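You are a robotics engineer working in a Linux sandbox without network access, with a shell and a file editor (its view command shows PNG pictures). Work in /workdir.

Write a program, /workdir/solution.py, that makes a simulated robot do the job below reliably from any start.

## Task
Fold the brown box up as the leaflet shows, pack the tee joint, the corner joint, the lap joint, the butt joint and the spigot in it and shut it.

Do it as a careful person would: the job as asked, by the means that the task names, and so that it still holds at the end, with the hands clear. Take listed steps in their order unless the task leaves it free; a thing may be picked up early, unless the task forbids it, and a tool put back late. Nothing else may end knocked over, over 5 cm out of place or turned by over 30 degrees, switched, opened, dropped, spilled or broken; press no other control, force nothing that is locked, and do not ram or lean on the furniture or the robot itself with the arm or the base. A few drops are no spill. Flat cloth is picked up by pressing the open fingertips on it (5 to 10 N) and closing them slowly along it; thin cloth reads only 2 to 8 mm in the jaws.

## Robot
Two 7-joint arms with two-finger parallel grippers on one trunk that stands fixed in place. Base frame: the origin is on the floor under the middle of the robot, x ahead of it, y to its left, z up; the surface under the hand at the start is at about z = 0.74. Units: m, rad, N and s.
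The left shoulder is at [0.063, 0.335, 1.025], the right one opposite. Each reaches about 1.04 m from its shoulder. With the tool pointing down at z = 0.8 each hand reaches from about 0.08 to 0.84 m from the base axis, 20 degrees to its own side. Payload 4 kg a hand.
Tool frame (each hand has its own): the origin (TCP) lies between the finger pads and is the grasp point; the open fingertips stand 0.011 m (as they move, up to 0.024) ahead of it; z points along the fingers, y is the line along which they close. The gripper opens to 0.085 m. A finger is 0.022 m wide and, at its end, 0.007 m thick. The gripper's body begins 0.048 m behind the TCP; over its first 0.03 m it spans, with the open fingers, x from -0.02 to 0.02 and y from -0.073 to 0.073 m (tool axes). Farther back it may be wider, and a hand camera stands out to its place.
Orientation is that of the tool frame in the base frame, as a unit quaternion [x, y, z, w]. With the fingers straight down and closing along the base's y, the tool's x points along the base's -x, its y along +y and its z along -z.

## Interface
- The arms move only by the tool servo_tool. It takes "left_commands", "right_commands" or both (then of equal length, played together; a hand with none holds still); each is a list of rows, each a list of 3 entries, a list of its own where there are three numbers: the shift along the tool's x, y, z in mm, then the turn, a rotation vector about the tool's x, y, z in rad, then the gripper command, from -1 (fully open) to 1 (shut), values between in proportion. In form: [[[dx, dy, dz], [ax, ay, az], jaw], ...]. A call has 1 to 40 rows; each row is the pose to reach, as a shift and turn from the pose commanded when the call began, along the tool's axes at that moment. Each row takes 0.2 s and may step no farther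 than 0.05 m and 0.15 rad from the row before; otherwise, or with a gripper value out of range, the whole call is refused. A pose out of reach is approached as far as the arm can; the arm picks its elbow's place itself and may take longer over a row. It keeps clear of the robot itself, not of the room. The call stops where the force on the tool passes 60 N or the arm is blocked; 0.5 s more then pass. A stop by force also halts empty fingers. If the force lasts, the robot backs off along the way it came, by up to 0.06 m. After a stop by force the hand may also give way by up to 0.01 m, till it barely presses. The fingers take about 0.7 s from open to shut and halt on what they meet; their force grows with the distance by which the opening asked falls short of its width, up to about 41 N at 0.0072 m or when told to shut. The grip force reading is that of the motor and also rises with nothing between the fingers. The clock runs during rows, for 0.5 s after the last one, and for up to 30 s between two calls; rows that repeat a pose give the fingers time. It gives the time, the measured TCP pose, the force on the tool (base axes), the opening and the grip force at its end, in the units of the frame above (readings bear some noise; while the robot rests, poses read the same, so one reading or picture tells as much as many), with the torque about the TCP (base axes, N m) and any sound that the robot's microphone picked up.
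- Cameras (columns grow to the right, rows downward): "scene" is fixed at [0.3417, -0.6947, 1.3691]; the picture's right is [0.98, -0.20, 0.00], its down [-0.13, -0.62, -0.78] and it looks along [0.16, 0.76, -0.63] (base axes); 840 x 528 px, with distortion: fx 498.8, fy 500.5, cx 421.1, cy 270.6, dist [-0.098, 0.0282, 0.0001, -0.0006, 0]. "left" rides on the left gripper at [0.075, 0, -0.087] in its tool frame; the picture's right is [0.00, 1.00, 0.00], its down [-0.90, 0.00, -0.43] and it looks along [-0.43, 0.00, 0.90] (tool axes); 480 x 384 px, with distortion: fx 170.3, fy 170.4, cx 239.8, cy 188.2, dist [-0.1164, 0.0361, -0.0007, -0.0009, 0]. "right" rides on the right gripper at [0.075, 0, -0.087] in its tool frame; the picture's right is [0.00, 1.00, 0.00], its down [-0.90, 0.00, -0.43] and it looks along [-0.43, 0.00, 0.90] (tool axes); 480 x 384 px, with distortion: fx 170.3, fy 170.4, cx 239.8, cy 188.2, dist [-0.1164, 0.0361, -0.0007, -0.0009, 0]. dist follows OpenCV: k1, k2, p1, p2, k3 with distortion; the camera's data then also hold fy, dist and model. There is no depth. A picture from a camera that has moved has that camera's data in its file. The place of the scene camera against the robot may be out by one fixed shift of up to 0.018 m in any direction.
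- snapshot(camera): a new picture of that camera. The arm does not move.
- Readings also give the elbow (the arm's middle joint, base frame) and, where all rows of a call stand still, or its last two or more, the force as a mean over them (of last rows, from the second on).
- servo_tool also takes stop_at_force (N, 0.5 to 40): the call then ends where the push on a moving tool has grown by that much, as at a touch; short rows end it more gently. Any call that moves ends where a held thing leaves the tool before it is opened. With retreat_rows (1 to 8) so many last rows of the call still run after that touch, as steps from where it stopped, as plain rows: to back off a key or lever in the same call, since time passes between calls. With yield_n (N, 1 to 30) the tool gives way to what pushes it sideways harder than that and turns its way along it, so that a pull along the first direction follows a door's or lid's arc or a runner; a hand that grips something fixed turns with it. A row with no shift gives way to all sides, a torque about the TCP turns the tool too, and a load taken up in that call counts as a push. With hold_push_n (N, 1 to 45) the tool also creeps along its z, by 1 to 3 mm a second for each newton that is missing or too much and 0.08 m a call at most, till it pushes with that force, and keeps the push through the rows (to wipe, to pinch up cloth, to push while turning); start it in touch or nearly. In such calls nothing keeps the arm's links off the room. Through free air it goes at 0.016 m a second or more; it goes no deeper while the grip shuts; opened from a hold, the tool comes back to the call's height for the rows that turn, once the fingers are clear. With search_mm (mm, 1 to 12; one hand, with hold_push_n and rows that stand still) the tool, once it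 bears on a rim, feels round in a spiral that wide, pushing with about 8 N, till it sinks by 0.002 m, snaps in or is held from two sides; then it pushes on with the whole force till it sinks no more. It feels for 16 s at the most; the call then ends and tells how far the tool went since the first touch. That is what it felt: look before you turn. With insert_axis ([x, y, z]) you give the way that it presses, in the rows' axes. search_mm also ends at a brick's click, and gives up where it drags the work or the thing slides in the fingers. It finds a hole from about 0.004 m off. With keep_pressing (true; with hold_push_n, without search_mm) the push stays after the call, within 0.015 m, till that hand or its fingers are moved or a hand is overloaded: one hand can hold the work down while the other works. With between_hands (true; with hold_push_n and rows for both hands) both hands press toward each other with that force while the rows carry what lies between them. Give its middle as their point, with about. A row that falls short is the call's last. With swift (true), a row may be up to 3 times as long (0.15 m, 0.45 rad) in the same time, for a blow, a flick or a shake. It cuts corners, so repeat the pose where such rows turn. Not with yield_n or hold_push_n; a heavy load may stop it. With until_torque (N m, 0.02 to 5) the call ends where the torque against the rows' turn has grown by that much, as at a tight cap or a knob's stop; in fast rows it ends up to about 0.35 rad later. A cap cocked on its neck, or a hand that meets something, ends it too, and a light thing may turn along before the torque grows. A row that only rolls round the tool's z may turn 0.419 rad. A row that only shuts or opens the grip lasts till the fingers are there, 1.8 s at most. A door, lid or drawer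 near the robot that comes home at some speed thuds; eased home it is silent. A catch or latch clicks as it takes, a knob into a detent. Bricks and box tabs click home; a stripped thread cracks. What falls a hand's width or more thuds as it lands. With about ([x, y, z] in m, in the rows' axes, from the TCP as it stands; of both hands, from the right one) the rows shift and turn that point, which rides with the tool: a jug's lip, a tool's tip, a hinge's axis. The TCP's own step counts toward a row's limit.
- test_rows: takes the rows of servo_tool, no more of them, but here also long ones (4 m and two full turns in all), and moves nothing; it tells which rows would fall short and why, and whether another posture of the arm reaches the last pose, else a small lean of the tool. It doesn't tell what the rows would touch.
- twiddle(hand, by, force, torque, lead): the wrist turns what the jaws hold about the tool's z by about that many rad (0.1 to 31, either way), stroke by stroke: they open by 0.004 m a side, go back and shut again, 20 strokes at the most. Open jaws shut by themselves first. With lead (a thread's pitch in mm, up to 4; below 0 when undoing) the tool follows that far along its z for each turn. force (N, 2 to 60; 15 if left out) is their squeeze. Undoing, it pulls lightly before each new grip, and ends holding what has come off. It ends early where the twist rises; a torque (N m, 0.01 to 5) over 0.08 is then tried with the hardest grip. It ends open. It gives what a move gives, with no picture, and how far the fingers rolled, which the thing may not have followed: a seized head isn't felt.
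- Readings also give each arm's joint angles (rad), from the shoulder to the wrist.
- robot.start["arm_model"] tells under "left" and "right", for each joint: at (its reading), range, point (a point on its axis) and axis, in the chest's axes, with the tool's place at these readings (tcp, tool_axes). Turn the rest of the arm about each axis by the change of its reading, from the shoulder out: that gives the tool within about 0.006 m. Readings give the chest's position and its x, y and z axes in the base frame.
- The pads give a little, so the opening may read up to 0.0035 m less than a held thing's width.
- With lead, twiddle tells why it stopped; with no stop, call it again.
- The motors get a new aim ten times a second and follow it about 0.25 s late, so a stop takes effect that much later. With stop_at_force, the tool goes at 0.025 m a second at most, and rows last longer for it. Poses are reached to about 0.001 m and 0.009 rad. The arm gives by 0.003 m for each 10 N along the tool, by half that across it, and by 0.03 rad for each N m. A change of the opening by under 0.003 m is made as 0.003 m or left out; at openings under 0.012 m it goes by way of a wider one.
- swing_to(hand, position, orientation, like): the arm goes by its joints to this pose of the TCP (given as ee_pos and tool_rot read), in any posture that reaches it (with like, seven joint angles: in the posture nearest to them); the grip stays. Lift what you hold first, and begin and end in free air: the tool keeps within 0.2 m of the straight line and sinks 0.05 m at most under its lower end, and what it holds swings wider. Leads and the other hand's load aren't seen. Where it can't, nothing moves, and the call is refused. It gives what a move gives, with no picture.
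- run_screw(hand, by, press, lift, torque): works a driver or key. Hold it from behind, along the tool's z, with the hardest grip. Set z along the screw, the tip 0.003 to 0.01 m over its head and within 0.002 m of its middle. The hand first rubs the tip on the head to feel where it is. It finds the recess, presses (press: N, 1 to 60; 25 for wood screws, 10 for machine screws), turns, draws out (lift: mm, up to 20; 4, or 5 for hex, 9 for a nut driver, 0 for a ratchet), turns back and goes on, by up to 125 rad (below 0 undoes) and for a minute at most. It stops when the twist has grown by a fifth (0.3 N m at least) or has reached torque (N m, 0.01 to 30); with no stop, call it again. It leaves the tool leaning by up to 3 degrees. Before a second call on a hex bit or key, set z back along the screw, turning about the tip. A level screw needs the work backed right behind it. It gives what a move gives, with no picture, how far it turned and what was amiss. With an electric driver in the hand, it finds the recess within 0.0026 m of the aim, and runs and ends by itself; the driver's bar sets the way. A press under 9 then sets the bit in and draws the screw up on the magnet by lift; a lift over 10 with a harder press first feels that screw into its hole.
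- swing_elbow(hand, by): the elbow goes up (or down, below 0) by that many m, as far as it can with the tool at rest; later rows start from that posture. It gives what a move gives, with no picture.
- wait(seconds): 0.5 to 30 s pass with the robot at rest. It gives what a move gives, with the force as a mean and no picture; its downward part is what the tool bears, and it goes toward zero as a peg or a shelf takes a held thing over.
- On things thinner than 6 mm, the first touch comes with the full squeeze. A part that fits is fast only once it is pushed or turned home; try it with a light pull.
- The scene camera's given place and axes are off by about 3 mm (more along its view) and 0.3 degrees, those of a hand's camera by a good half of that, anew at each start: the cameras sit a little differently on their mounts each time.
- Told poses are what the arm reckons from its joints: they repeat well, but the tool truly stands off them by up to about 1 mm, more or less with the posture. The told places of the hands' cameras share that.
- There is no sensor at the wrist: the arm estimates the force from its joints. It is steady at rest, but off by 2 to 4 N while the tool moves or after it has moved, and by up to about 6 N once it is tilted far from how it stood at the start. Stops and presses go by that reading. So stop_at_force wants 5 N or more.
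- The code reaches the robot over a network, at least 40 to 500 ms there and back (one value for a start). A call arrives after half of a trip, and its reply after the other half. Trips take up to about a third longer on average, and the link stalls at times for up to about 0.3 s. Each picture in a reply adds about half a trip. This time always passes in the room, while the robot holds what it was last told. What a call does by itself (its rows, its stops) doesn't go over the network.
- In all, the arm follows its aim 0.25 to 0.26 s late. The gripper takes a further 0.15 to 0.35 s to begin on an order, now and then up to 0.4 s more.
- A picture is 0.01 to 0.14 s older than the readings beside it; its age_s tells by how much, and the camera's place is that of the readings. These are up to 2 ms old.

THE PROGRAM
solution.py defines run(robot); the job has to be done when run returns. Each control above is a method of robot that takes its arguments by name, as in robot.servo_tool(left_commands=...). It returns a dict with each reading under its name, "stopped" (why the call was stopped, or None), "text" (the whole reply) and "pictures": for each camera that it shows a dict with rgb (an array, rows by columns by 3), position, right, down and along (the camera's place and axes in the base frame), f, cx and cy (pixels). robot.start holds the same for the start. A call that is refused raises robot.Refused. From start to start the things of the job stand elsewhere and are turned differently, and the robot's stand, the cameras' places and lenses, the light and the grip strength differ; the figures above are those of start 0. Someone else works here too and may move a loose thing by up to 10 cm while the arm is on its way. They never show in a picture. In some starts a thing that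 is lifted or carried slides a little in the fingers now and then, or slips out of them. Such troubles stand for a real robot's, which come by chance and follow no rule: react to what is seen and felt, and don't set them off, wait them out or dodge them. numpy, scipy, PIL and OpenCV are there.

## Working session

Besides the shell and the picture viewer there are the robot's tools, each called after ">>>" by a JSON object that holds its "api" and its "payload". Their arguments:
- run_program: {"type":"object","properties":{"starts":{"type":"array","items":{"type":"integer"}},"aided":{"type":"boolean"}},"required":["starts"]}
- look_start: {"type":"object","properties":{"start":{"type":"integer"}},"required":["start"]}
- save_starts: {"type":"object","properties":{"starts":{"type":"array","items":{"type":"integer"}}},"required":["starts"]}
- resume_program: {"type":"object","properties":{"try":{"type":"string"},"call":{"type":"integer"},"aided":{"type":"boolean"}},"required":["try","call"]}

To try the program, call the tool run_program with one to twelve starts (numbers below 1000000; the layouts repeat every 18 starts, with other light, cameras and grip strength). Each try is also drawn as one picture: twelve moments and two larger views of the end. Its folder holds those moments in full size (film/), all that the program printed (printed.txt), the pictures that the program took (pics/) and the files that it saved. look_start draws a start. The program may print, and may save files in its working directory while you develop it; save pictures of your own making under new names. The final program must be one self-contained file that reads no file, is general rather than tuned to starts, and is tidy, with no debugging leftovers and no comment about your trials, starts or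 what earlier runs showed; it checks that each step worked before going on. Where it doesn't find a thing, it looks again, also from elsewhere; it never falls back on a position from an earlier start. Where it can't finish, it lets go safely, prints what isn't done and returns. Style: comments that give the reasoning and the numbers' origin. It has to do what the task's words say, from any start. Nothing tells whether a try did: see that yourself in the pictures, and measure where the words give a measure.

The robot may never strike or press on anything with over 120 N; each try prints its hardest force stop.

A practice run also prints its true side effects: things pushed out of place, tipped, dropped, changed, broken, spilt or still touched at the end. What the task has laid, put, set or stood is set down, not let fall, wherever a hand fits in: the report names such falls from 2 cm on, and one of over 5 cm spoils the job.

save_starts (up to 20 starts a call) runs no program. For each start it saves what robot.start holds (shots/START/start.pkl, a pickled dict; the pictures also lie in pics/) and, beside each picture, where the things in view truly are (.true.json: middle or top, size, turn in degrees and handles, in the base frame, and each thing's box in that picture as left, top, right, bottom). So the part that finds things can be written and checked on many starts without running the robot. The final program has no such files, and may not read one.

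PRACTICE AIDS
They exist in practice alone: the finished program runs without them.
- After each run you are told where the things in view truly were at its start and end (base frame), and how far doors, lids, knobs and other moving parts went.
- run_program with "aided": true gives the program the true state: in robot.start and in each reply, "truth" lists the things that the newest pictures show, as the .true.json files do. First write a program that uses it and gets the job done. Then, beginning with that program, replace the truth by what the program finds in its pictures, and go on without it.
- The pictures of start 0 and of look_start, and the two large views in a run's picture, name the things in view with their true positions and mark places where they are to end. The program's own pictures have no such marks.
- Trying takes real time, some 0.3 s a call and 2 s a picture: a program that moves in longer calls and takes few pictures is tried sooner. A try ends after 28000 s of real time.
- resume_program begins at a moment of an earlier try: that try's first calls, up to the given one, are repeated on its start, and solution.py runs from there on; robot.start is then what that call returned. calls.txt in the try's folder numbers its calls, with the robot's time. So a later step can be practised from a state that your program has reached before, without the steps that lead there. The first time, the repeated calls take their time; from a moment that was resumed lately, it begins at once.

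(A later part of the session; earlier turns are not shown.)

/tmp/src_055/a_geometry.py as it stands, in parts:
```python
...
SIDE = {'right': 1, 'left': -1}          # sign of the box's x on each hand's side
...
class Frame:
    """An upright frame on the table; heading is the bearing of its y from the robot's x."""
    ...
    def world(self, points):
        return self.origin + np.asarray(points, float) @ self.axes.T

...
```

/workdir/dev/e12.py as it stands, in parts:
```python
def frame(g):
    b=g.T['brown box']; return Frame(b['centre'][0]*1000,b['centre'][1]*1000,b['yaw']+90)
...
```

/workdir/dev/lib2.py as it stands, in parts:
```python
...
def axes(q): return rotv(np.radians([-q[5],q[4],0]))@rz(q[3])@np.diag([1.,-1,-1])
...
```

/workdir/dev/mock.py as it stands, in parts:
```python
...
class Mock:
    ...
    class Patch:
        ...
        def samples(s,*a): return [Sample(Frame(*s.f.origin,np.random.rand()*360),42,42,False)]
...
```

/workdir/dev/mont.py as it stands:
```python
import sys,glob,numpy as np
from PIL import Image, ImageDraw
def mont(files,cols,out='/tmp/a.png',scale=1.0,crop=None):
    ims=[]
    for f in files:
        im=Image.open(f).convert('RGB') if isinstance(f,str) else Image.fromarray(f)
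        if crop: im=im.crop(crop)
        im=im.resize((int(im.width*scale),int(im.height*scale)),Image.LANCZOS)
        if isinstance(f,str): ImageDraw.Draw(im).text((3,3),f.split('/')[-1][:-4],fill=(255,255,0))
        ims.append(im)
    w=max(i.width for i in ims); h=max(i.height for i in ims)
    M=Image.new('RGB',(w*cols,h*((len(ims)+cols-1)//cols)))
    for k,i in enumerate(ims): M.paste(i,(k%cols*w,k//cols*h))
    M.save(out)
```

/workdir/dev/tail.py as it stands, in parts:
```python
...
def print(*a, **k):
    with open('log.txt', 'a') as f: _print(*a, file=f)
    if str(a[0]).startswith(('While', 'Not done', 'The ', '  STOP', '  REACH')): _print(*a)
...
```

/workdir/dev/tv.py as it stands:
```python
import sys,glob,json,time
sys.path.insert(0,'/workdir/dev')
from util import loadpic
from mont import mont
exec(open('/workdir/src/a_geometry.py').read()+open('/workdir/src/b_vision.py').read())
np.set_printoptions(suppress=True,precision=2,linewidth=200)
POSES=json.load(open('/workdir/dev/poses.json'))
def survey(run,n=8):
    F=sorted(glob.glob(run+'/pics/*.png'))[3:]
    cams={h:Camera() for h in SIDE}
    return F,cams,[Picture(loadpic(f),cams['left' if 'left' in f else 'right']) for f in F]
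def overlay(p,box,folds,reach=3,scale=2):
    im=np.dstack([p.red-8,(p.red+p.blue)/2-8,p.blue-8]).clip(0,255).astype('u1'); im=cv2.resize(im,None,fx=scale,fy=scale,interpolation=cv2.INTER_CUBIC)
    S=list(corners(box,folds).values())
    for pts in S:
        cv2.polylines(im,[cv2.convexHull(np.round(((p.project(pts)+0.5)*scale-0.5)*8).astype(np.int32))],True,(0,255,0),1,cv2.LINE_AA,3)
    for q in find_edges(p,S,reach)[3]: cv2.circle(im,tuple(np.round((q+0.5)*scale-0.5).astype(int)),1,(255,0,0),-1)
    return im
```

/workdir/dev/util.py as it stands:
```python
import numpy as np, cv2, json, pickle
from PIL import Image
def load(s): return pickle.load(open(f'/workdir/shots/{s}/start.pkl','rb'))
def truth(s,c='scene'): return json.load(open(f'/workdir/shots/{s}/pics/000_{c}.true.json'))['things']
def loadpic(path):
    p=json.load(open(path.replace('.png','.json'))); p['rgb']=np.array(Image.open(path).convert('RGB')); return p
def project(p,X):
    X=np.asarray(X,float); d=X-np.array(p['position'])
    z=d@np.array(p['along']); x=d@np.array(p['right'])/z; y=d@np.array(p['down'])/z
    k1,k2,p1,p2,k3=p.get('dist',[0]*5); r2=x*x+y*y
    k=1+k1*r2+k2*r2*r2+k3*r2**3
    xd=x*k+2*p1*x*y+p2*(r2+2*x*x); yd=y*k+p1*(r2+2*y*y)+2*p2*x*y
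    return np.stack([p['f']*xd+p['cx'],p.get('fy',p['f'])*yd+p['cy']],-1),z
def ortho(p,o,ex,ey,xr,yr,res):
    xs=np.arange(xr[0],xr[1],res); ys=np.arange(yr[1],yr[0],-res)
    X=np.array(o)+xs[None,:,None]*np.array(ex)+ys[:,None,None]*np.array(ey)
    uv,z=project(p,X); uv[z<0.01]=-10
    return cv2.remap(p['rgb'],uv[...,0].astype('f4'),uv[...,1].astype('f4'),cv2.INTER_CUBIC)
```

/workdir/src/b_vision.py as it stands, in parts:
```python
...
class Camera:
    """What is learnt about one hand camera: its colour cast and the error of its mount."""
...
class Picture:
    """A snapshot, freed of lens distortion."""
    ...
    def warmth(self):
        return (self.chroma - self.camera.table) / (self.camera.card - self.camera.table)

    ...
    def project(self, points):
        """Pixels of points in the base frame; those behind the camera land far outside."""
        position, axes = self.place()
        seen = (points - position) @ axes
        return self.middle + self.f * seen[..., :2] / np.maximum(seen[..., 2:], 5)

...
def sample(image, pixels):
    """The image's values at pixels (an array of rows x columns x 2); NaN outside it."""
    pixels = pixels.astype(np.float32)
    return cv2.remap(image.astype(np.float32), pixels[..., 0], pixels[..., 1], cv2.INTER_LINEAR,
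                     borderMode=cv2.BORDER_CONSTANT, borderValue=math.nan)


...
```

>>> {"api": "run_program", "payload": {"starts": [111,117,115,122], "aided": true}}

```text
start 111: the program ran to its end; ended at 508 s after 221 calls; force stops 0; side effects: none; picture: runs/056_start111/film.png
truly, at the start (base frame, m): brown box middle [0.551, -0.068, 0.741], turned -139.0 degrees; tee joint middle [0.514, 0.185, 0.75], turned -69.0 degrees; brown box inside top [0.552, -0.07, 0.743], turned -139.0 degrees; corner joint middle [0.562, 0.365, 0.75], turned 178.0 degrees; lap joint middle [0.64, 0.183, 0.748], turned -103.0 degrees; butt joint middle [0.491, -0.397, 0.747], turned 158.0 degrees; spigot middle [0.46, -0.313, 0.75], turned 127.0 degrees; brown box right side middle [0.456, -0.15, 0.741], turned to 0.0 degrees (shut 90.0, open 0.0); brown box left front ear middle [0.583, 0.087, 0.741], turned to -0.0 degrees (shut 90.0, open 0.0); brown box inner wall middle [0.453, 0.045, 0.741], turned to -0.0 degrees (shut 90.0, open 0.0); brown box right back ear middle [0.518, -0.222, 0.741], turned to 0.0 degrees (shut 90.0, open 0.0); brown box right front ear middle [0.393, -0.076, 0.741], turned to -0.0 degrees (shut 90.0, open 0.0); brown box wall top middle [0.471, 0.025, 0.741], turned to -0.0 degrees (shut 90.0, open 0.0); brown box front wall middle [0.489, 0.004, 0.741], turned to -0.0 degrees (shut 90.0, open 0.0); brown box right lid wing middle [0.587, -0.287, 0.741], turned to 0.0 degrees (shut 90.0, open 0.0); brown box back wall middle [0.614, -0.141, 0.741], turned to -0.0 degrees (shut 90.0, open 0.0)
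truly, at the end (base frame, m): brown box middle [0.473, 0.01, 0.742], turned -92.0 degrees; tee joint middle [0.481, 0.311, 0.75], turned -68.0 degrees; brown box inside top [0.475, 0.01, 0.743], turned -92.0 degrees; corner joint middle [0.562, 0.365, 0.75], turned 178.0 degrees; lap joint middle [0.675, 0.215, 0.748], turned -104.0 degrees; butt joint middle [0.491, -0.397, 0.747], turned 158.0 degrees; spigot middle [0.46, -0.313, 0.75], turned 127.0 degrees; brown box right side middle [0.47, -0.091, 0.766], turned to 91.8 degrees (shut 90.0, open 0.0); brown box left side middle [0.476, 0.111, 0.766], turned to 91.9 degrees (shut 90.0, open 0.0); brown box right back ear middle [0.539, -0.066, 0.765], turned to 89.6 degrees (shut 90.0, open 0.0); brown box left back ear middle [0.544, 0.081, 0.765], turned to 88.9 degrees (shut 90.0, open 0.0); brown box left front ear middle [0.406, 0.084, 0.765], turned to 89.0 degrees (shut 90.0, open 0.0); brown box right front ear middle [0.402, -0.059, 0.765], turned to 89.2 degrees (shut 90.0, open 0.0); brown box back wall middle [0.569, 0.007, 0.741], turned to 0.0 degrees (shut 90.0, open 0.0); brown box front wall middle [0.377, 0.013, 0.741], turned to -0.0 degrees (shut 90.0, open 0.0); brown box wall top middle [0.35, 0.014, 0.741], turned to -1.5 degrees (shut 90.0, open 0.0)
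truly, parts that move: brown box right side turns from 90 (shut) to 0 (open) degrees: 0 at the start, -0.1 to 154.9 on the way, 91.8 at the end; brown box left front ear turns from 90 (shut) to 0 (open) degrees: -0 at the start, -60.6 to 171 on the way, 89 at the end; brown box inner wall turns from 90 (shut) to 0 (open) degrees: -0 at the start, -0 to 62.7 on the way, 17.5 at the end; brown box right back ear turns from 90 (shut) to 0 (open) degrees: 0 at the start, -59.6 to 172 on the way, 89.6 at the end; brown box right front ear turns from 90 (shut) to 0 (open) degrees: -0 at the start, -59.6 to 172 on the way, 89.2 at the end; brown box wall top turns from 90 (shut) to 0 (open) degrees: -0 at the start, -6.8 to 6.5 on the way, -1.5 at the end; brown box front wall turns from 90 (shut) to 0 (open) degrees: -0 at the start, -7.1 to -0 on the way, -0 at the end; brown box right lid wing turns from 90 (shut) to 0 (open) degrees: 0 at the start, 0 to 0.1 on the way, 0.1 at the end
While raising the front wall: the right hand reads 0 mm, not 1.5 to 8
While raising the front wall: the right hand reads 0 mm, not 1.5 to 8
While raising the front wall: the right hand reads 0 mm, not 1.5 to 8
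While raising the front wall: the right hand reads 0 mm, not 1.5 to 8
Not done: raising the front wall has not worked

start 117: the program ran to its end; ended at 416 s after 202 calls; force stops 0; side effects: none; picture: runs/056_start117/film.png
truly, at the start (base frame, m): brown box middle [0.379, 0.058, 0.741], turned -81.0 degrees; tee joint middle [0.424, 0.241, 0.75], turned 169.0 degrees; brown box inside top [0.381, 0.058, 0.743], turned -81.0 degrees; corner joint middle [0.381, 0.438, 0.75], turned -117.0 degrees; lap joint middle [0.348, 0.322, 0.748], turned -30.0 degrees; butt joint middle [0.28, -0.177, 0.747], turned -64.0 degrees; spigot middle [0.539, -0.2, 0.75], turned -90.0 degrees; brown box right back ear middle [0.493, -0.051, 0.741], turned to 0.0 degrees (shut 90.0, open 0.0); brown box right side middle [0.398, -0.066, 0.741], turned to 0.0 degrees (shut 90.0, open 0.0); brown box left lid wing middle [0.549, 0.201, 0.741], turned to 0.0 degrees (shut 90.0, open 0.0); brown box left back ear middle [0.454, 0.197, 0.741], turned to 0.0 degrees (shut 90.0, open 0.0); brown box right lid wing middle [0.584, -0.027, 0.741], turned to 0.0 degrees (shut 90.0, open 0.0); brown box back wall middle [0.474, 0.073, 0.741], turned to -0.0 degrees (shut 90.0, open 0.0); brown box right front ear middle [0.302, -0.081, 0.741], turned to -0.0 degrees (shut 90.0, open 0.0); brown box lid middle [0.563, 0.086, 0.741], turned to -0.0 degrees (shut 90.0, open 0.0); brown box left side middle [0.36, 0.182, 0.741], turned to 0.0 degrees (shut 90.0, open 0.0)
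truly, at the end (base frame, m): brown box middle [0.466, 0.001, 0.742], turned -103.0 degrees; tee joint middle [0.437, 0.289, 0.75], turned 166.0 degrees; brown box inside top [0.468, 0.001, 0.743], turned -103.0 degrees; corner joint middle [0.381, 0.438, 0.75], turned -117.0 degrees; lap joint middle [0.348, 0.322, 0.748], turned -30.0 degrees; butt joint middle [0.359, -0.283, 0.747], turned -65.0 degrees; spigot middle [0.54, -0.264, 0.75], turned -90.0 degrees; brown box left side middle [0.488, 0.1, 0.766], turned to 91.6 degrees (shut 90.0, open 0.0); brown box right side middle [0.444, -0.098, 0.766], turned to 88.7 degrees (shut 90.0, open 0.0); brown box right back ear middle [0.516, -0.087, 0.766], turned to 91.0 degrees (shut 90.0, open 0.0); brown box left front ear middle [0.415, 0.086, 0.765], turned to 88.5 degrees (shut 90.0, open 0.0); brown box inner wall middle [0.39, 0.018, 0.79], turned to 79.6 degrees (shut 90.0, open 0.0); brown box left back ear middle [0.55, 0.058, 0.765], turned to 87.0 degrees (shut 90.0, open 0.0); brown box right front ear middle [0.383, -0.055, 0.766], turned to 87.6 degrees (shut 90.0, open 0.0); brown box wall top middle [0.367, 0.024, 0.783], turned to 38.7 degrees (shut 90.0, open 0.0); brown box front wall middle [0.382, 0.02, 0.76], turned to 51.6 degrees (shut 90.0, open 0.0)
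truly, parts that move: brown box right back ear turns from 90 (shut) to 0 (open) degrees: 0 at the start, -62.3 to 172 on the way, 91 at the end; brown box right side turns from 90 (shut) to 0 (open) degrees: 0 at the start, -0.1 to 155.7 on the way, 88.7 at the end; brown box left lid wing turns from 90 (shut) to 0 (open) degrees: 0 at the start, 0 to 0 on the way, 0 at the end; brown box left back ear turns from 90 (shut) to 0 (open) degrees: 0 at the start, -58.6 to 171.7 on the way, 87 at the end; brown box right lid wing turns from 90 (shut) to 0 (open) degrees: 0 at the start, 0 to 0 on the way, 0 at the end; brown box back wall turns from 90 (shut) to 0 (open) degrees: -0 at the start, -0.2 to 0.2 on the way, 0.1 at the end; brown box right front ear turns from 90 (shut) to 0 (open) degrees: -0 at the start, -62.3 to 172 on the way, 87.6 at the end; brown box lid turns from 90 (shut) to 0 (open) degrees: -0 at the start, -0 to -0 on the way, -0 at the end
Not done: the box does not look as it should

start 115: the program ran to its end; ended at 474 s after 206 calls; force stops 1, the hardest at 60 N; side effects: none; picture: runs/056_start115/film.png
truly, at the start (base frame, m): brown box middle [0.562, -0.051, 0.741], turned 76.0 degrees; tee joint middle [0.687, 0.141, 0.75], turned 90.0 degrees; brown box inside top [0.56, -0.051, 0.743], turned 76.0 degrees; corner joint middle [0.577, 0.23, 0.75], turned -91.0 degrees; lap joint middle [0.727, 0.284, 0.748], turned -115.0 degrees; butt joint middle [0.575, -0.299, 0.747], turned 91.0 degrees; spigot middle [0.704, -0.315, 0.75], turned -10.0 degrees; brown box left side middle [0.532, -0.173, 0.741], turned to 0.0 degrees (shut 90.0, open 0.0); brown box left back ear middle [0.439, -0.15,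 0.741], turned to 0.0 degrees (shut 90.0, open 0.0); brown box left front ear middle [0.626, -0.197, 0.741], turned to -0.0 degrees (shut 90.0, open 0.0); brown box back wall middle [0.469, -0.028, 0.741], turned to -0.0 degrees (shut 90.0, open 0.0); brown box left lid wing middle [0.351, -0.117, 0.741], turned to 0.0 degrees (shut 90.0, open 0.0); brown box front wall middle [0.655, -0.074, 0.741], turned to -0.0 degrees (shut 90.0, open 0.0); brown box wall top middle [0.682, -0.081, 0.741], turned to 0.0 degrees (shut 90.0, open 0.0); brown box right back ear middle [0.5, 0.093, 0.741], turned to 0.0 degrees (shut 90.0, open 0.0); brown box right lid wing middle [0.406, 0.106, 0.741], turned to 0.0 degrees (shut 90.0, open 0.0)
truly, at the end (base frame, m): brown box middle [0.407, -0.059, 0.742], turned -90.0 degrees; tee joint middle [0.68, 0.365, 0.75], turned 90.0 degrees; brown box inside top [0.408, -0.059, 0.743], turned -90.0 degrees; corner joint middle [0.597, 0.312, 0.75], turned -91.0 degrees; lap joint middle [0.727, 0.284, 0.748], turned -115.0 degrees; butt joint middle [0.575, -0.299, 0.747], turned 91.0 degrees; spigot middle [0.704, -0.315, 0.75], turned -10.0 degrees; brown box lid flap middle [0.672, -0.061, 0.757], turned to 50.5 degrees (shut 90.0, open 0.0); brown box lid middle [0.593, -0.06, 0.741], turned to 0.1 degrees (shut 90.0, open 0.0); brown box right lid wing middle [0.595, -0.175, 0.742], turned to 0.1 degrees (shut 90.0, open 0.0); brown box left lid wing middle [0.597, 0.055, 0.742], turned to 0.2 degrees (shut 90.0, open 0.0); brown box back wall middle [0.502, -0.06, 0.742], turned to -0.1 degrees (shut 90.0, open 0.0); brown box right back ear middle [0.474, -0.133, 0.765], turned to 89.2 degrees (shut 90.0, open 0.0); brown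 box left back ear middle [0.476, 0.014, 0.765], turned to 88.6 degrees (shut 90.0, open 0.0); leaflet middle [0.966, -0.221, 0.873], turned -92.0 degrees; brown box right side middle [0.406, -0.16, 0.766], turned to 91.5 degrees (shut 90.0, open 0.0)
truly, parts that move: brown box left side turns from 90 (shut) to 0 (open) degrees: 0 at the start, -0.1 to 156.5 on the way, 91.5 at the end; brown box left back ear turns from 90 (shut) to 0 (open) degrees: 0 at the start, -64.7 to 171.7 on the way, 88.6 at the end; brown box left front ear turns from 90 (shut) to 0 (open) degrees: -0 at the start, -64.7 to 172 on the way, 89.6 at the end; brown box back wall turns from 90 (shut) to 0 (open) degrees: -0 at the start, -0.2 to 0.2 on the way, -0.1 at the end; brown box left lid wing turns from 90 (shut) to 0 (open) degrees: 0 at the start, 0 to 0.2 on the way, 0.2 at the end; brown box front wall turns from 90 (shut) to 0 (open) degrees: -0 at the start, -3.4 to 90.7 on the way, 89.4 at the end; brown box wall top turns from 90 (shut) to 0 (open) degrees: 0 at the start, -5 to 94.2 on the way, 90.8 at the end; brown box right back ear turns from 90 (shut) to 0 (open) degrees: 0 at the start, -61.1 to 172 on the way, 89.2 at the end
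  STOP 105 stopped in row 8 (left hand): the force on the tool passed its limit at 60 N (the readings are from after the stop); the commanded pose is now the mea
While folding the right ears: stopped in row 8 (left hand): the force on the tool passed its limit at 60 N (the readings are from after the stop); the commanded pose is now the measured one
  STOP 144 stopped in row 4 (right hand): the held thing left the tool; the commanded pose is now the measured one
  REACH 204 right hand out of reach, appro row 3 (row 3: joint 4 at its end (1 is at the shoulder); short by 0.044 m and 0.0 rad)
Not done: the right hand cannot reach its aim 
  REACH 205 right hand out of reach, appro row 6 (row 6: joint 4 at its end (1 is at the shoulder); short by 0.011 m and 0.0 rad)
The right hand is not clear: the right hand cannot reach its aim

start 122: the program ran to its end; ended at 1167 s after 457 calls; force stops 0; side effects: none; picture: runs/056_start122/film.png
truly, at the start (base frame, m): brown box middle [0.578, -0.008, 0.741], turned -173.0 degrees; tee joint middle [0.452, 0.393, 0.75], turned 24.0 degrees; brown box inside top [0.578, -0.01, 0.743], turned -173.0 degrees; corner joint middle [0.422, 0.314, 0.75], turned -174.0 degrees; lap joint middle [0.671, 0.33, 0.748], turned 171.0 degrees; butt joint middle [0.648, -0.369, 0.747], turned 52.0 degrees; spigot middle [0.438, -0.251, 0.75], turned -126.0 degrees; brown box right lid wing middle [0.487, -0.21, 0.741], turned to 0.0 degrees (shut 90.0, open 0.0); brown box right back ear middle [0.465, -0.118, 0.741], turned to 0.0 degrees (shut 90.0, open 0.0); brown box lid middle [0.601, -0.193, 0.741], turned to 0.0 degrees (shut 90.0, open 0.0); brown box inner wall middle [0.559, 0.141, 0.741],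 turned to -0.0 degrees (shut 90.0, open 0.0); brown box back wall middle [0.59, -0.103, 0.741], turned to -0.0 degrees (shut 90.0, open 0.0); brown box wall top middle [0.562, 0.114, 0.741], turned to -0.0 degrees (shut 90.0, open 0.0); brown box lid flap middle [0.612, -0.278, 0.741], turned to 0.0 degrees (shut 90.0, open 0.0); brown box right front ear middle [0.441, 0.073, 0.741], turned to -0.0 degrees (shut 90.0, open 0.0); brown box front wall middle [0.566, 0.087, 0.741], turned to -0.0 degrees (shut 90.0, open 0.0)
truly, at the end (base frame, m): brown box middle [0.386, -0.058, 0.741], turned -91.0 degrees; tee joint middle [0.445, 0.391, 0.75], turned 22.0 degrees; brown box inside top [0.388, -0.058, 0.743], turned -91.0 degrees; corner joint middle [0.422, 0.314, 0.75], turned -174.0 degrees; lap joint middle [0.671, 0.33, 0.748], turned 171.0 degrees; butt joint middle [0.648, -0.369, 0.747], turned 52.0 degrees; spigot middle [0.404, -0.282, 0.75], turned -126.0 degrees; brown box right lid wing middle [0.527, -0.157, 0.836], turned to 94.7 degrees (shut 90.0, open 0.0); brown box lid flap middle [0.586, -0.063, 0.887], turned to 51.1 degrees (shut 90.0, open 0.0); brown box right side middle [0.383, -0.159, 0.766], turned to 91.4 degrees (shut 90.0, open 0.0); brown box right back ear middle [0.452, -0.133, 0.765], turned to 90.2 degrees (shut 90.0, open 0.0); brown box lid middle [0.54, -0.062, 0.821], turned to -0.7 degrees (shut 90.0, open 0.0); brown box wall top middle [0.317, -0.056, 0.79], turned to 86.8 degrees (shut 90.0, open 0.0); brown box back wall middle [0.475, -0.06, 0.758], turned to 44.5 degrees (shut 90.0, open 0.0); brown box left lid wing middle [0.532, 0.034, 0.836], turned to 96.0 degrees (shut 90.0, open 0.0); brown box inner wall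 middle [0.321, -0.056, 0.766], turned to 92.3 degrees (shut 90.0, open 0.0)
truly, parts that move: brown box right lid wing turns from 90 (shut) to 0 (open) degrees: 0 at the start, 0 to 159.8 on the way, 94.7 at the end; brown box right back ear turns from 90 (shut) to 0 (open) degrees: 0 at the start, -60.2 to 172 on the way, 90.2 at the end; brown box lid turns from 90 (shut) to 0 (open) degrees: 0 at the start, -6.8 to 0.6 on the way, -0.7 at the end; brown box inner wall turns from 90 (shut) to 0 (open) degrees: -0 at the start, -0.3 to 135.5 on the way, 92.3 at the end; brown box back wall turns from 90 (shut) to 0 (open) degrees: -0 at the start, -0.2 to 44.5 on the way, 44.5 at the end; brown box wall top turns from 90 (shut) to 0 (open) degrees: -0 at the start, -1.6 to 95.1 on the way, 86.8 at the end; brown box lid flap turns from 90 (shut) to 0 (open) degrees: 0 at the start, 0 to 102.7 on the way, 51.1 at the end; brown box right front ear turns from 90 (shut) to 0 (open) degrees: -0 at the start, -60.3 to 172 on the way, 89.6 at the end
  STOP 103 stopped in row 3 (right hand): the held thing left the tool; the commanded pose is now the measured one
While packing: the left hand reads 40 mm, not 22 to 36
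While packing: a finger has come down on something
While packing: the sample is no longer where it was
While packing: the sample is no longer where it was
While packing: a finger has come down on something
While packing: the left hand reads 40 mm, not 26 to 40
While packing: the sample is no longer where it was
While packing: the sample is no longer where it was
Not done: packing the tee joint, the corner joint, the lap joint, the butt joint, the spigot
```

```bash
cd /workdir; for s in 111 117; do echo "#### $s"; cut -c1-190 runs/056_start$s/log.txt | sed 's/rs=9. rbe=.. rfe=.. ls=9. lbe=.. lfe=../OK/'; done
```

```text
#### 111
== place_blank 0 real 0
survey 17 [550.9 -68.7 740.3] -49.3 edge 382.5 leaflet 915.0 [ 460. -309.] [ 493. -401.] [513. 186.] [562. 369.] [643. 186.]
  moved 22-31 tee jo [514. 185.] [481. 311. 750.] 
  moved 33-42 lap jo [640. 183.] [675. 215. 748.] 
look 43 t=90 [550.8 -68.7] -49.3  n 356 0 | err [-0.2 -0.7] -0.3  
look 51 t=113 [525.1  46.9] -51.9  n 347 0 | err [ 0.1 -0.1] 0.1  
look 59 t=138 [492.7   0. ] -0.0  n 272 0 | err [ 0.7 -1. ] -0.0  
== fold_sides 59 real 179
look 70 t=175 [493.3  -0.5] 0.1 right side=95 n 285 2 | err [ 0.3 -0.5] 0.1  rs=92 rbe=-32 rfe=-32
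look 81 t=212 [493.3  -0.6] 0.2 left side=95 n 281 4 | err [ 0.3 -1.6] 0.2  rs=92 rbe=-32 rfe=-32 ls=92 lbe=-33 lfe=-33
== fold_all_ears 81 real 324
look 93 t=236 [493.5  -0.2] 0.0 left front ear=82 left back ear=88 n 287 2 | err [ 0.5 -0.2] 0.0  rs=92 rbe=-32 rfe=-32 ls=87 lbe=89 lfe=89
look 105 t=261 [493.3  -0.3] 0.0 right front ear=85 right back ear=89 n 327 0 | err [ 0.3 -1.3] 0.0  rs=85 rbe=90 rfe=90 ls=87 lbe=89 lfe=89
look 111 t=271 [493.2  -0.7] 0.1  n 335 0 | err [ 0.2 -0.7] 0.1  OK
== fold_front 111 real 466
While raising the front wall: the right hand reads 0 mm, not 1.5 to 8
look 126 t=305 [485.9   3. ] -0.4 front=-2 inner=6 n 337 0 | err [-0.1  0. ] -0.4  inner=13 OK
survey 138 [485.9   2.5 740.3] -0.3 edge 382.5 leaflet 915.0 [ 460. -309.] [481. 311.] [ 493. -401.] [563. 369.] [679. 217.]
While raising the front wall: the right hand reads 0 mm, not 1.5 to 8
look 153 t=363 [482.    5.9] -0.7 front=-3 inner=6 n 335 0 | err [ 1.  -0.1] 0.3  inner=17 OK
survey 165 [481.7   5.6 740.3] -0.7 edge 382.5 leaflet 915.0 [ 460. -309.] [481. 310.] [ 493. -401.] [562. 369.] [679. 217.]
While raising the front wall: the right hand reads 0 mm, not 1.5 to 8
look 180 t=421 [477.8   7.9] -1.1 front=-3 inner=12 n 335 0 | err [-0.2 -0.1] -0.1  inner=17 OK
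survey 192 [477.8   7.6 740.3] -1.0 edge 382.5 leaflet 915.0 [ 460. -309.] [481. 311.] [ 493. -401.] [562. 369.] [679. 217.]
While raising the front wall: the right hand reads 0 mm, not 1.5 to 8
look 207 t=478 [473.2   9.5] -1.7 front=-2 inner=6 n 331 0 | err [ 0.2 -0.5] 0.3  inner=18 OK
survey 219 [473.2   9.3 740.3] -1.8 edge 382.5 leaflet 915.0 [ 460. -309.] [482. 311.] [ 493. -401.] [562. 369.] [679. 217.]
Not done: raising the front wall has not worked 
real 853
#### 117
== place_blank 0 real 0
survey 17 [380.4  57.3 739.8] 8.7 edge 240.0 leaflet 757.5 [ 278. -176.] [349. 326.] [382. 439.] [426. 241.] [ 541. -198.]
  moved 22-31 butt j [ 280. -177.] [ 359. -283.  747.] 
  moved 33-42 tee jo [424. 241.] [437. 289. 750.] 
  moved 44-53 spigot [ 539. -200.] [ 540. -264.  750.] 
look 54 t=110 [379.9  57.6] 8.6  n 292 0 | err [ 0.9 -0.4] -0.4  
look 62 t=130 [449.4  -0.2] -0.1  n 359 0 | err [ 0.4 -1.2] -0.1  
== fold_sides 62 real 156
look 73 t=166 [449.6  -0.3] -0.0 right side=95 n 361 2 | err [ 0.6 -1.3] -0.0  rs=93 rbe=-34 rfe=-34
look 84 t=202 [450.   -0.3] -0.1 left side=92 n 346 4 | err [ 0.  -0.3] -0.1  rs=93 rbe=-34 rfe=-34 ls=92 lbe=-32 lfe=-32
== fold_all_ears 84 real 275
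look 96 t=224 [450.   -0.1] -0.1 left front ear=83 left back ear=86 n 366 4 | err [ 0.  -0.1] -0.1  rs=93 rbe=-34 rfe=-34 ls=86 lbe=88 lfe=88
  aim off right [-1.7 -0.1 -0.6  0.1 -0.3  0.1  0. ]
look 108 t=247 [450.2  -0. ] -0.1 right front ear=81 right back ear=90 n 380 0 | err [ 0.2 -1. ] -0.1  rs=83 rbe=92 rfe=89 ls=86 lbe=88 lfe=88
look 114 t=255 [449.7  -0.9] 0.1  n 407 0 | err [ 0.7 -0.9] 0.1  OK
== fold_front 114 real 419
look 129 t=285 [450.4  -0.2] 0.2 front=34 inner=56 n 416 0 | err [ 1.4 -0.2] 0.2  front=34 inner=56 OK
== latch 129 real 477
  HEARD 165 thud
look 168 t=362 [467.8   0.4] -12.4  n 242 50 | err [ 1.8 -0.6] 0.6  front=52 rim=39 inner=80 rs=89 rbe=91 rfe=88 ls=92 lbe=87 lfe=88
survey 180 [467.8   0.3 739.8] -12.6 edge 240.0 leaflet 757.5 [349. 326.] [ 358. -286.] [382. 438.] [439. 289.] [ 541. -262.]
look 184 t=386 [467.7   0.4] -12.5  n 302 55 | err [ 1.7 -0.6] 0.5  front=52 rim=39 inner=80 rs=89 rbe=91 rfe=88 ls=92 lbe=87 lfe=88
survey 196 [467.8   0.2 739.8] -12.6 edge 240.0 leaflet 757.5 [349. 326.] [ 358. -286.] [382. 438.] [439. 289.] [ 541. -262.]
look 200 t=410 [467.4   0.5] -12.5  n 309 55 | err [ 1.4 -0.5] 0.5  front=52 rim=39 inner=80 rs=89 rbe=91 rfe=88 ls=92 lbe=87 lfe=88
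Not done: the box does not look as it should 
real 735
```

```bash
cd /workdir; for s in 115 122; do echo "#### $s"; cut -c1-190 runs/056_start$s/log.txt | sed 's/rs=9. rbe=.. rfe=.. ls=9. lbe=.. lfe=../OK/' | grep -v '^survey [2-4].. .*\[422'; done
```

```text
#### 115
== place_blank 0 real 0
survey 17 [562.5 -51.9 739.8] 165.9 edge 382.5 leaflet 865.0 [ 577. -301.] [581. 231.] [687. 142.] [ 704. -313.] [733. 287.]
  moved 22-31 corner [577. 230.] [597. 312. 750.] 
  moved 33-42 tee jo [687. 141.] [680. 365. 750.] 
look 43 t=87 [562.7 -51.6] 166.1  n 262 0 | err [ 0.7 -0.6] 0.1  
look 51 t=112 [592.1 -51.6] 119.7  n 337 0 | err [ 0.1 -0.6] -0.3  
look 59 t=137 [524.9 -46.8] 51.7  n 280 0 | err [-0.1  0.2] -0.3  
look 67 t=161 [493.2   0.2] -0.0  n 267 0 | err [1.2 0.2] -0.0  
== fold_sides 67 real 230
look 78 t=196 [493.8  -0.5] 0.1 right side=94 n 272 2 | err [ 1.8 -0.5] 0.1  rs=92 rbe=-33 rfe=-33
look 89 t=232 [493.9  -0.6] 0.1 left side=94 n 270 5 | err [ 1.9 -0.6] 0.1  rs=92 rbe=-33 rfe=-33 ls=93 lbe=-36 lfe=-36
== fold_all_ears 89 real 384
look 101 t=257 [494.1  -0.5] -0.0 left front ear=81 left back ear=90 n 275 2 | err [ 2.1 -0.5] -0.0  rs=92 rbe=-33 rfe=-33 ls=87 lbe=89 lfe=90
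  STOP 105 stopped in row 8 (left hand): the force on the tool passed its limit at 60 N (the readings are from after the stop); the commanded pose is now the mea
While folding the right ears: stopped in row 8 (left hand): the force on the tool passed its limit at 60 N (the readings are from after the stop); the commanded pose is now the measured one
look 111 t=278 [496.7   3.3] -0.7 right front ear=36 right back ear=66 n 306 0 | err [1.7 0.3] -0.7  rs=92 rbe=-33 rfe=43 ls=87 lbe=89 lfe=90
survey 123 [496.    3.2 739.8] -0.6 edge 382.5 leaflet 865.0 [ 577. -302.] [602. 314.] [681. 365.] [ 704. -312.] [732. 287.]
look 135 t=324 [497.   3.] -0.6 right front ear=84 right back ear=90 n 282 0 | err [2. 0.] -0.6  rs=84 rbe=90 rfe=90 ls=87 lbe=89 lfe=90
look 141 t=333 [496.7   2.6] -0.7  n 326 0 | err [ 1.7 -0.4] -0.7  OK
== fold_front 141 real 560
  STOP 144 stopped in row 4 (right hand): the held thing left the tool; the commanded pose is now the measured one
  aim off left [ 0.2 -1.2 -1.7 -0.1  0.1 -0.2  0. ]
look 157 t=365 [499.6   4.1] 0.0 front=34 inner=0 n 305 0 | err [1.6 0.1] 0.0  front=36 inner=56 OK
== latch 157 real 631
  HEARD 179 click, click
look 188 t=432 [484.9   1.3] -3.6  n 345 0 | err [ 0.9 -0.7] 0.4  front=89 rim=93 inner=86 OK
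== crease_lid 188 real 783
look 197 t=449 [408.6 -59.8] -0.3  n 267 0 | err [1.6 0.2] -0.3  front=89 rim=93 inner=86 OK
  REACH 204 right hand out of reach, appro row 3 (row 3: joint 4 at its end (1 is at the shoulder); short by 0.044 m and 0.0 rad)
Not done: the right hand cannot reach its aim 
  REACH 205 right hand out of reach, appro row 6 (row 6: joint 4 at its end (1 is at the shoulder); short by 0.011 m and 0.0 rad)
The right hand is not clear: the right hand cannot reach its aim
real 842
#### 122
== place_blank 0 real 0
survey 17 [577.9  -8.7 739.5] -82.8 edge 335.0 leaflet 757.5 [423. 318.] [ 440. -247.] [455. 393.] [ 650. -373.] [675. 334.]
  moved 22-31 spigot [ 438. -251.] [ 404. -282.  750.] 
look 32 t=73 [578.9  -8.6] -83.1  n 400 0 | err [ 0.9 -0.6] -0.1  
look 40 t=97 [450.7  46. ] -51.9  n 318 0 | err [ 0.7 -1. ] 0.1  
look 48 t=122 [450.5  -0.9] -0.0  n 271 0 | err [ 1.5 -0.9] -0.0  
== fold_sides 48 real 174
look 59 t=160 [450.7  -1.4] 0.1 right side=96 n 274 2 | err [ 1.7 -1.4] 0.1  rs=92 rbe=-33 rfe=-33
look 70 t=198 [450.5  -1.2] 0.1 left side=95 n 272 4 | err [ 0.5 -1.2] 0.1  rs=92 rbe=-33 rfe=-33 ls=93 lbe=-36 lfe=-36
== fold_all_ears 70 real 321
look 82 t=224 [450.4  -1.4] 0.0 left front ear=84 left back ear=89 n 282 2 | err [ 0.4 -1.4] 0.0  rs=92 rbe=-33 rfe=-33 ls=87 lbe=90 lfe=90
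look 94 t=249 [450.6  -1.1] 0.1 right front ear=82 right back ear=87 n 298 0 | err [ 0.6 -1.1] 0.1  rs=82 rbe=91 rfe=90 ls=87 lbe=90 lfe=90
look 100 t=259 [450.3  -1.9] 0.1  n 313 0 | err [ 1.3 -0.9] 0.1  OK
== fold_front 100 real 466
  STOP 103 stopped in row 3 (right hand): the held thing left the tool; the commanded pose is now the measured one
look 116 t=294 [449.7   0.1] 0.5 front=34 inner=0 n 317 0 | err [ 0.7 -0.9] -0.5  front=37 inner=58 OK
== latch 116 real 524
  HEARD 133 click, click
  aim off left [-0.6 -0.8 -2.2  0.   0.1 -0.2  0. ]
look 139 t=349 [445.8  -0.6] -1.4  n 381 0 | err [-0.2 -0.6] -0.4  front=89 rim=93 inner=86 OK
== crease_lid 139 real 648
look 148 t=368 [390.3 -59.7] 0.0  n 293 0 | err [ 1.3 -0.7] 0.0  front=89 rim=93 inner=86 OK
look 158 t=391 [388.6 -57.9] -0.7 flap=54 n 282 0 | err [ 1.6 -0.9] 0.3  front=89 rim=93 inner=86 flap=51 OK
look 170 t=425 [388.8 -57.9] -0.7 right wing=99 n 311 0 | err [ 1.8 -0.9] 0.3  front=89 rim=93 inner=86 flap=51 rs=92 rbe=90 rfe=90 rw=95 ls=92 lbe=89 lfe=90
look 182 t=460 [388.6 -58.1] -0.6 left wing=100 n 342 0 | err [ 0.6 -1.1] 0.4  front=89 rim=93 inner=86 flap=51 rs=92 rbe=90 rfe=90 rw=95 ls=92 lbe=89 lfe=90 lw=96
== fold_back 182 real 847
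look 195 t=517 [388.7 -58.7] -1.1 back=45 n 325 0 | err [ 2.7 -0.7] -0.1  front=89 rim=93 inner=86 back=44 flap=51 rs=91 rbe=90 rfe=90 rw=95 ls=91 lbe=90 lfe=90 lw=96
== pack_all 195 real 948
survey 207 [554.3 -62.9 739.5] 1.9 edge 335.0 leaflet 757.5 [ 406. -279.] [423. 317.] [455. 393.] [ 651. -372.] [675. 333.]
While packing: the left hand reads 40 mm, not 22 to 36
  moved 224-232 tee jo [452. 393.] [448. 392. 750.] 
survey 242 [556.7 -61.  739.5] -0.6 edge 335.0 leaflet 757.5 [ 406. -279.] [423. 317.] [450. 392.] [ 651. -372.] [675. 333.]
While packing: a finger has come down on something
survey 275 [553.9 -62.2 739.5] 2.8 edge 335.0 leaflet 757.5 [ 406. -280.] [423. 317.] [451. 392.] [ 650. -372.] [675. 334.]
While packing: the sample is no longer where it was
survey 306 [555.3 -62.  739.5] 1.0 edge 335.0 leaflet 757.5 [ 406. -279.] [423. 317.] [451. 391.] [ 651. -372.] [675. 333.]
While packing: the sample is no longer where it was
survey 337 [556.3 -61.2 739.5] 0.3 edge 335.0 leaflet 757.5 [ 406. -279.] [423. 318.] [451. 391.] [ 651. -373.] [675. 333.]
While packing: a finger has come down on something
survey 370 [555.3 -61.4 739.5] 0.8 edge 335.0 leaflet 757.5 [ 406. -279.] [423. 318.] [450. 392.] [ 651. -372.] [674. 334.]
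While packing: the left hand reads 40 mm, not 26 to 40
  moved 387-395 tee jo [449. 392.] [445. 391. 750.] 
survey 405 [550.5 -61.5 739.5] 4.5 edge 335.0 leaflet 757.5 [ 406. -279.] [424. 317.] [447. 391.] [ 650. -372.] [675. 333.]
While packing: the sample is no longer where it was
While packing: the sample is no longer where it was
Not done: packing the tee joint, the corner joint, the lap joint, the butt joint, the spigot 
real 1593
```

```bash
cd /workdir; cat > dev/t9.py <<'E'
"""t9.py RUN n_hand ...: Patch at the point under the camera (or TCP with *)"""
exec(open('/workdir/dev/tv.py').read())
d=glob.glob('/workdir/runs/'+sys.argv[1]+'*')[0]+'/'; L=json.load(open(d+'looks.json'))[-1]
cams={h:Camera() for h in SIDE}
for h,(t,c,m) in L['cams'].items(): cams[h].table,cams[h].card,cams[h].mount=t,c,np.array(m); print(h,t,c)
out=[]
for n in sys.argv[2:]:
    f=glob.glob(d+'pics/'+n.strip('t')+'_*.png')[0]; raw=loadpic(f); p=Picture(raw,cams['left' if 'left' in f else 'right'])
    c=p.position if 't' not in n else p.position+p.axes@[0,30,110.8]
    fr=Frame(c[0],c[1],739.5,0); pa=Patch(p,fr,60)
    x,y=np.meshgrid(*[np.arange(-60,61.)]*2); px=p.project(fr.world(np.stack([x,y,x*0+8],-1)))
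    from util import project
    uv,_=project(raw,fr.world(np.stack([x,y,x*0+8],-1))/1000); rgb=cv2.remap(raw['rgb'],uv[...,0].astype('f4'),uv[...,1].astype('f4'),cv2.INTER_LINEAR)
    w=np.nan_to_num(sample(p.warmth(),px)); W=cv2.applyColorMap(np.uint8(np.clip(w*255+20,0,255)),cv2.COLORMAP_TURBO)[...,::-1].copy()
    cv2.drawContours(W,cv2.findContours(pa.steel,cv2.RETR_EXTERNAL,cv2.CHAIN_APPROX_NONE)[0],-1,(0,0,0))
    out.append(np.vstack([rgb,W])); print(n,[(s.frame.origin[:2].round(),round(s.width),round(s.length),round(s.frame.heading),s.tube) for s in pa.samples()])
mont(out,6,scale=1.7)
E
ls runs/056_start122/pics | grep png | tr '\n' ' ' | cut -c 600-1500
```

```text
_left.png 241_right.png 242_left.png 244_right.png 245_left.png 247_right.png 248_left.png 251_right.png 255_left.png 258_left.png 261_right.png 264_left.png 266_left.png 275_right.png 276_left.png 278_right.png 279_left.png 282_right.png 283_left.png 285_right.png 286_left.png 289_right.png 292_left.png 295_left.png 299_right.png 302_left.png 304_left.png 311_right.png 312_left.png 314_right.png 315_left.png 317_right.png 318_left.png 320_right.png 321_left.png 324_right.png 327_left.png 331_left.png 334_right.png 337_left.png 339_left.png 343_right.png 345_left.png 347_right.png 348_left.png 350_right.png 351_left.png 353_right.png 354_left.png 357_right.png 360_left.png 363_left.png 367_right.png 370_left.png 372_left.png 376_right.png 377_left.png 379_right.png 380_left.png 382_right.png 383_left.png 386_right.png 387_left.png 390_right.png 393_left.png 396_left.png 399_right.png 402_
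```

```bash
cd /workdir; python3 dev/t9.py 056_start122 251 255 258 261 264 266t 292 295 304t 331 339t 363 | cut -c1-200
```

```text
right -0.15878836810588837 0.5153491497039795
left -0.10286460816860199 0.4837503135204315
251 [(array([ 405., -283.]), 38, 37, 144, True)]
255 [(array([413., 312.]), 22, 33, 94, np.False_)]
258 [(array([448., 392.]), 33, 39, 114, np.False_)]
261 [(array([ 649., -371.]), 35, 53, 143, np.False_)]
264 [(array([660., 332.]), 24, 49, 83, np.False_)]
266t [(array([454., 392.]), 42, 40, 114, np.False_)]
292 [(array([415., 313.]), 25, 33, 94, np.False_)]
295 [(array([442., 390.]), 30, 40, 108, np.False_)]
304t [(array([450., 390.]), 43, 39, 114, np.False_)]
331 [(array([442., 390.]), 28, 40, 108, np.False_)]
339t [(array([450., 390.]), 42, 40, 113, np.False_)]
363 [(array([443., 390.]), 30, 40, 108, np.False_)]
```

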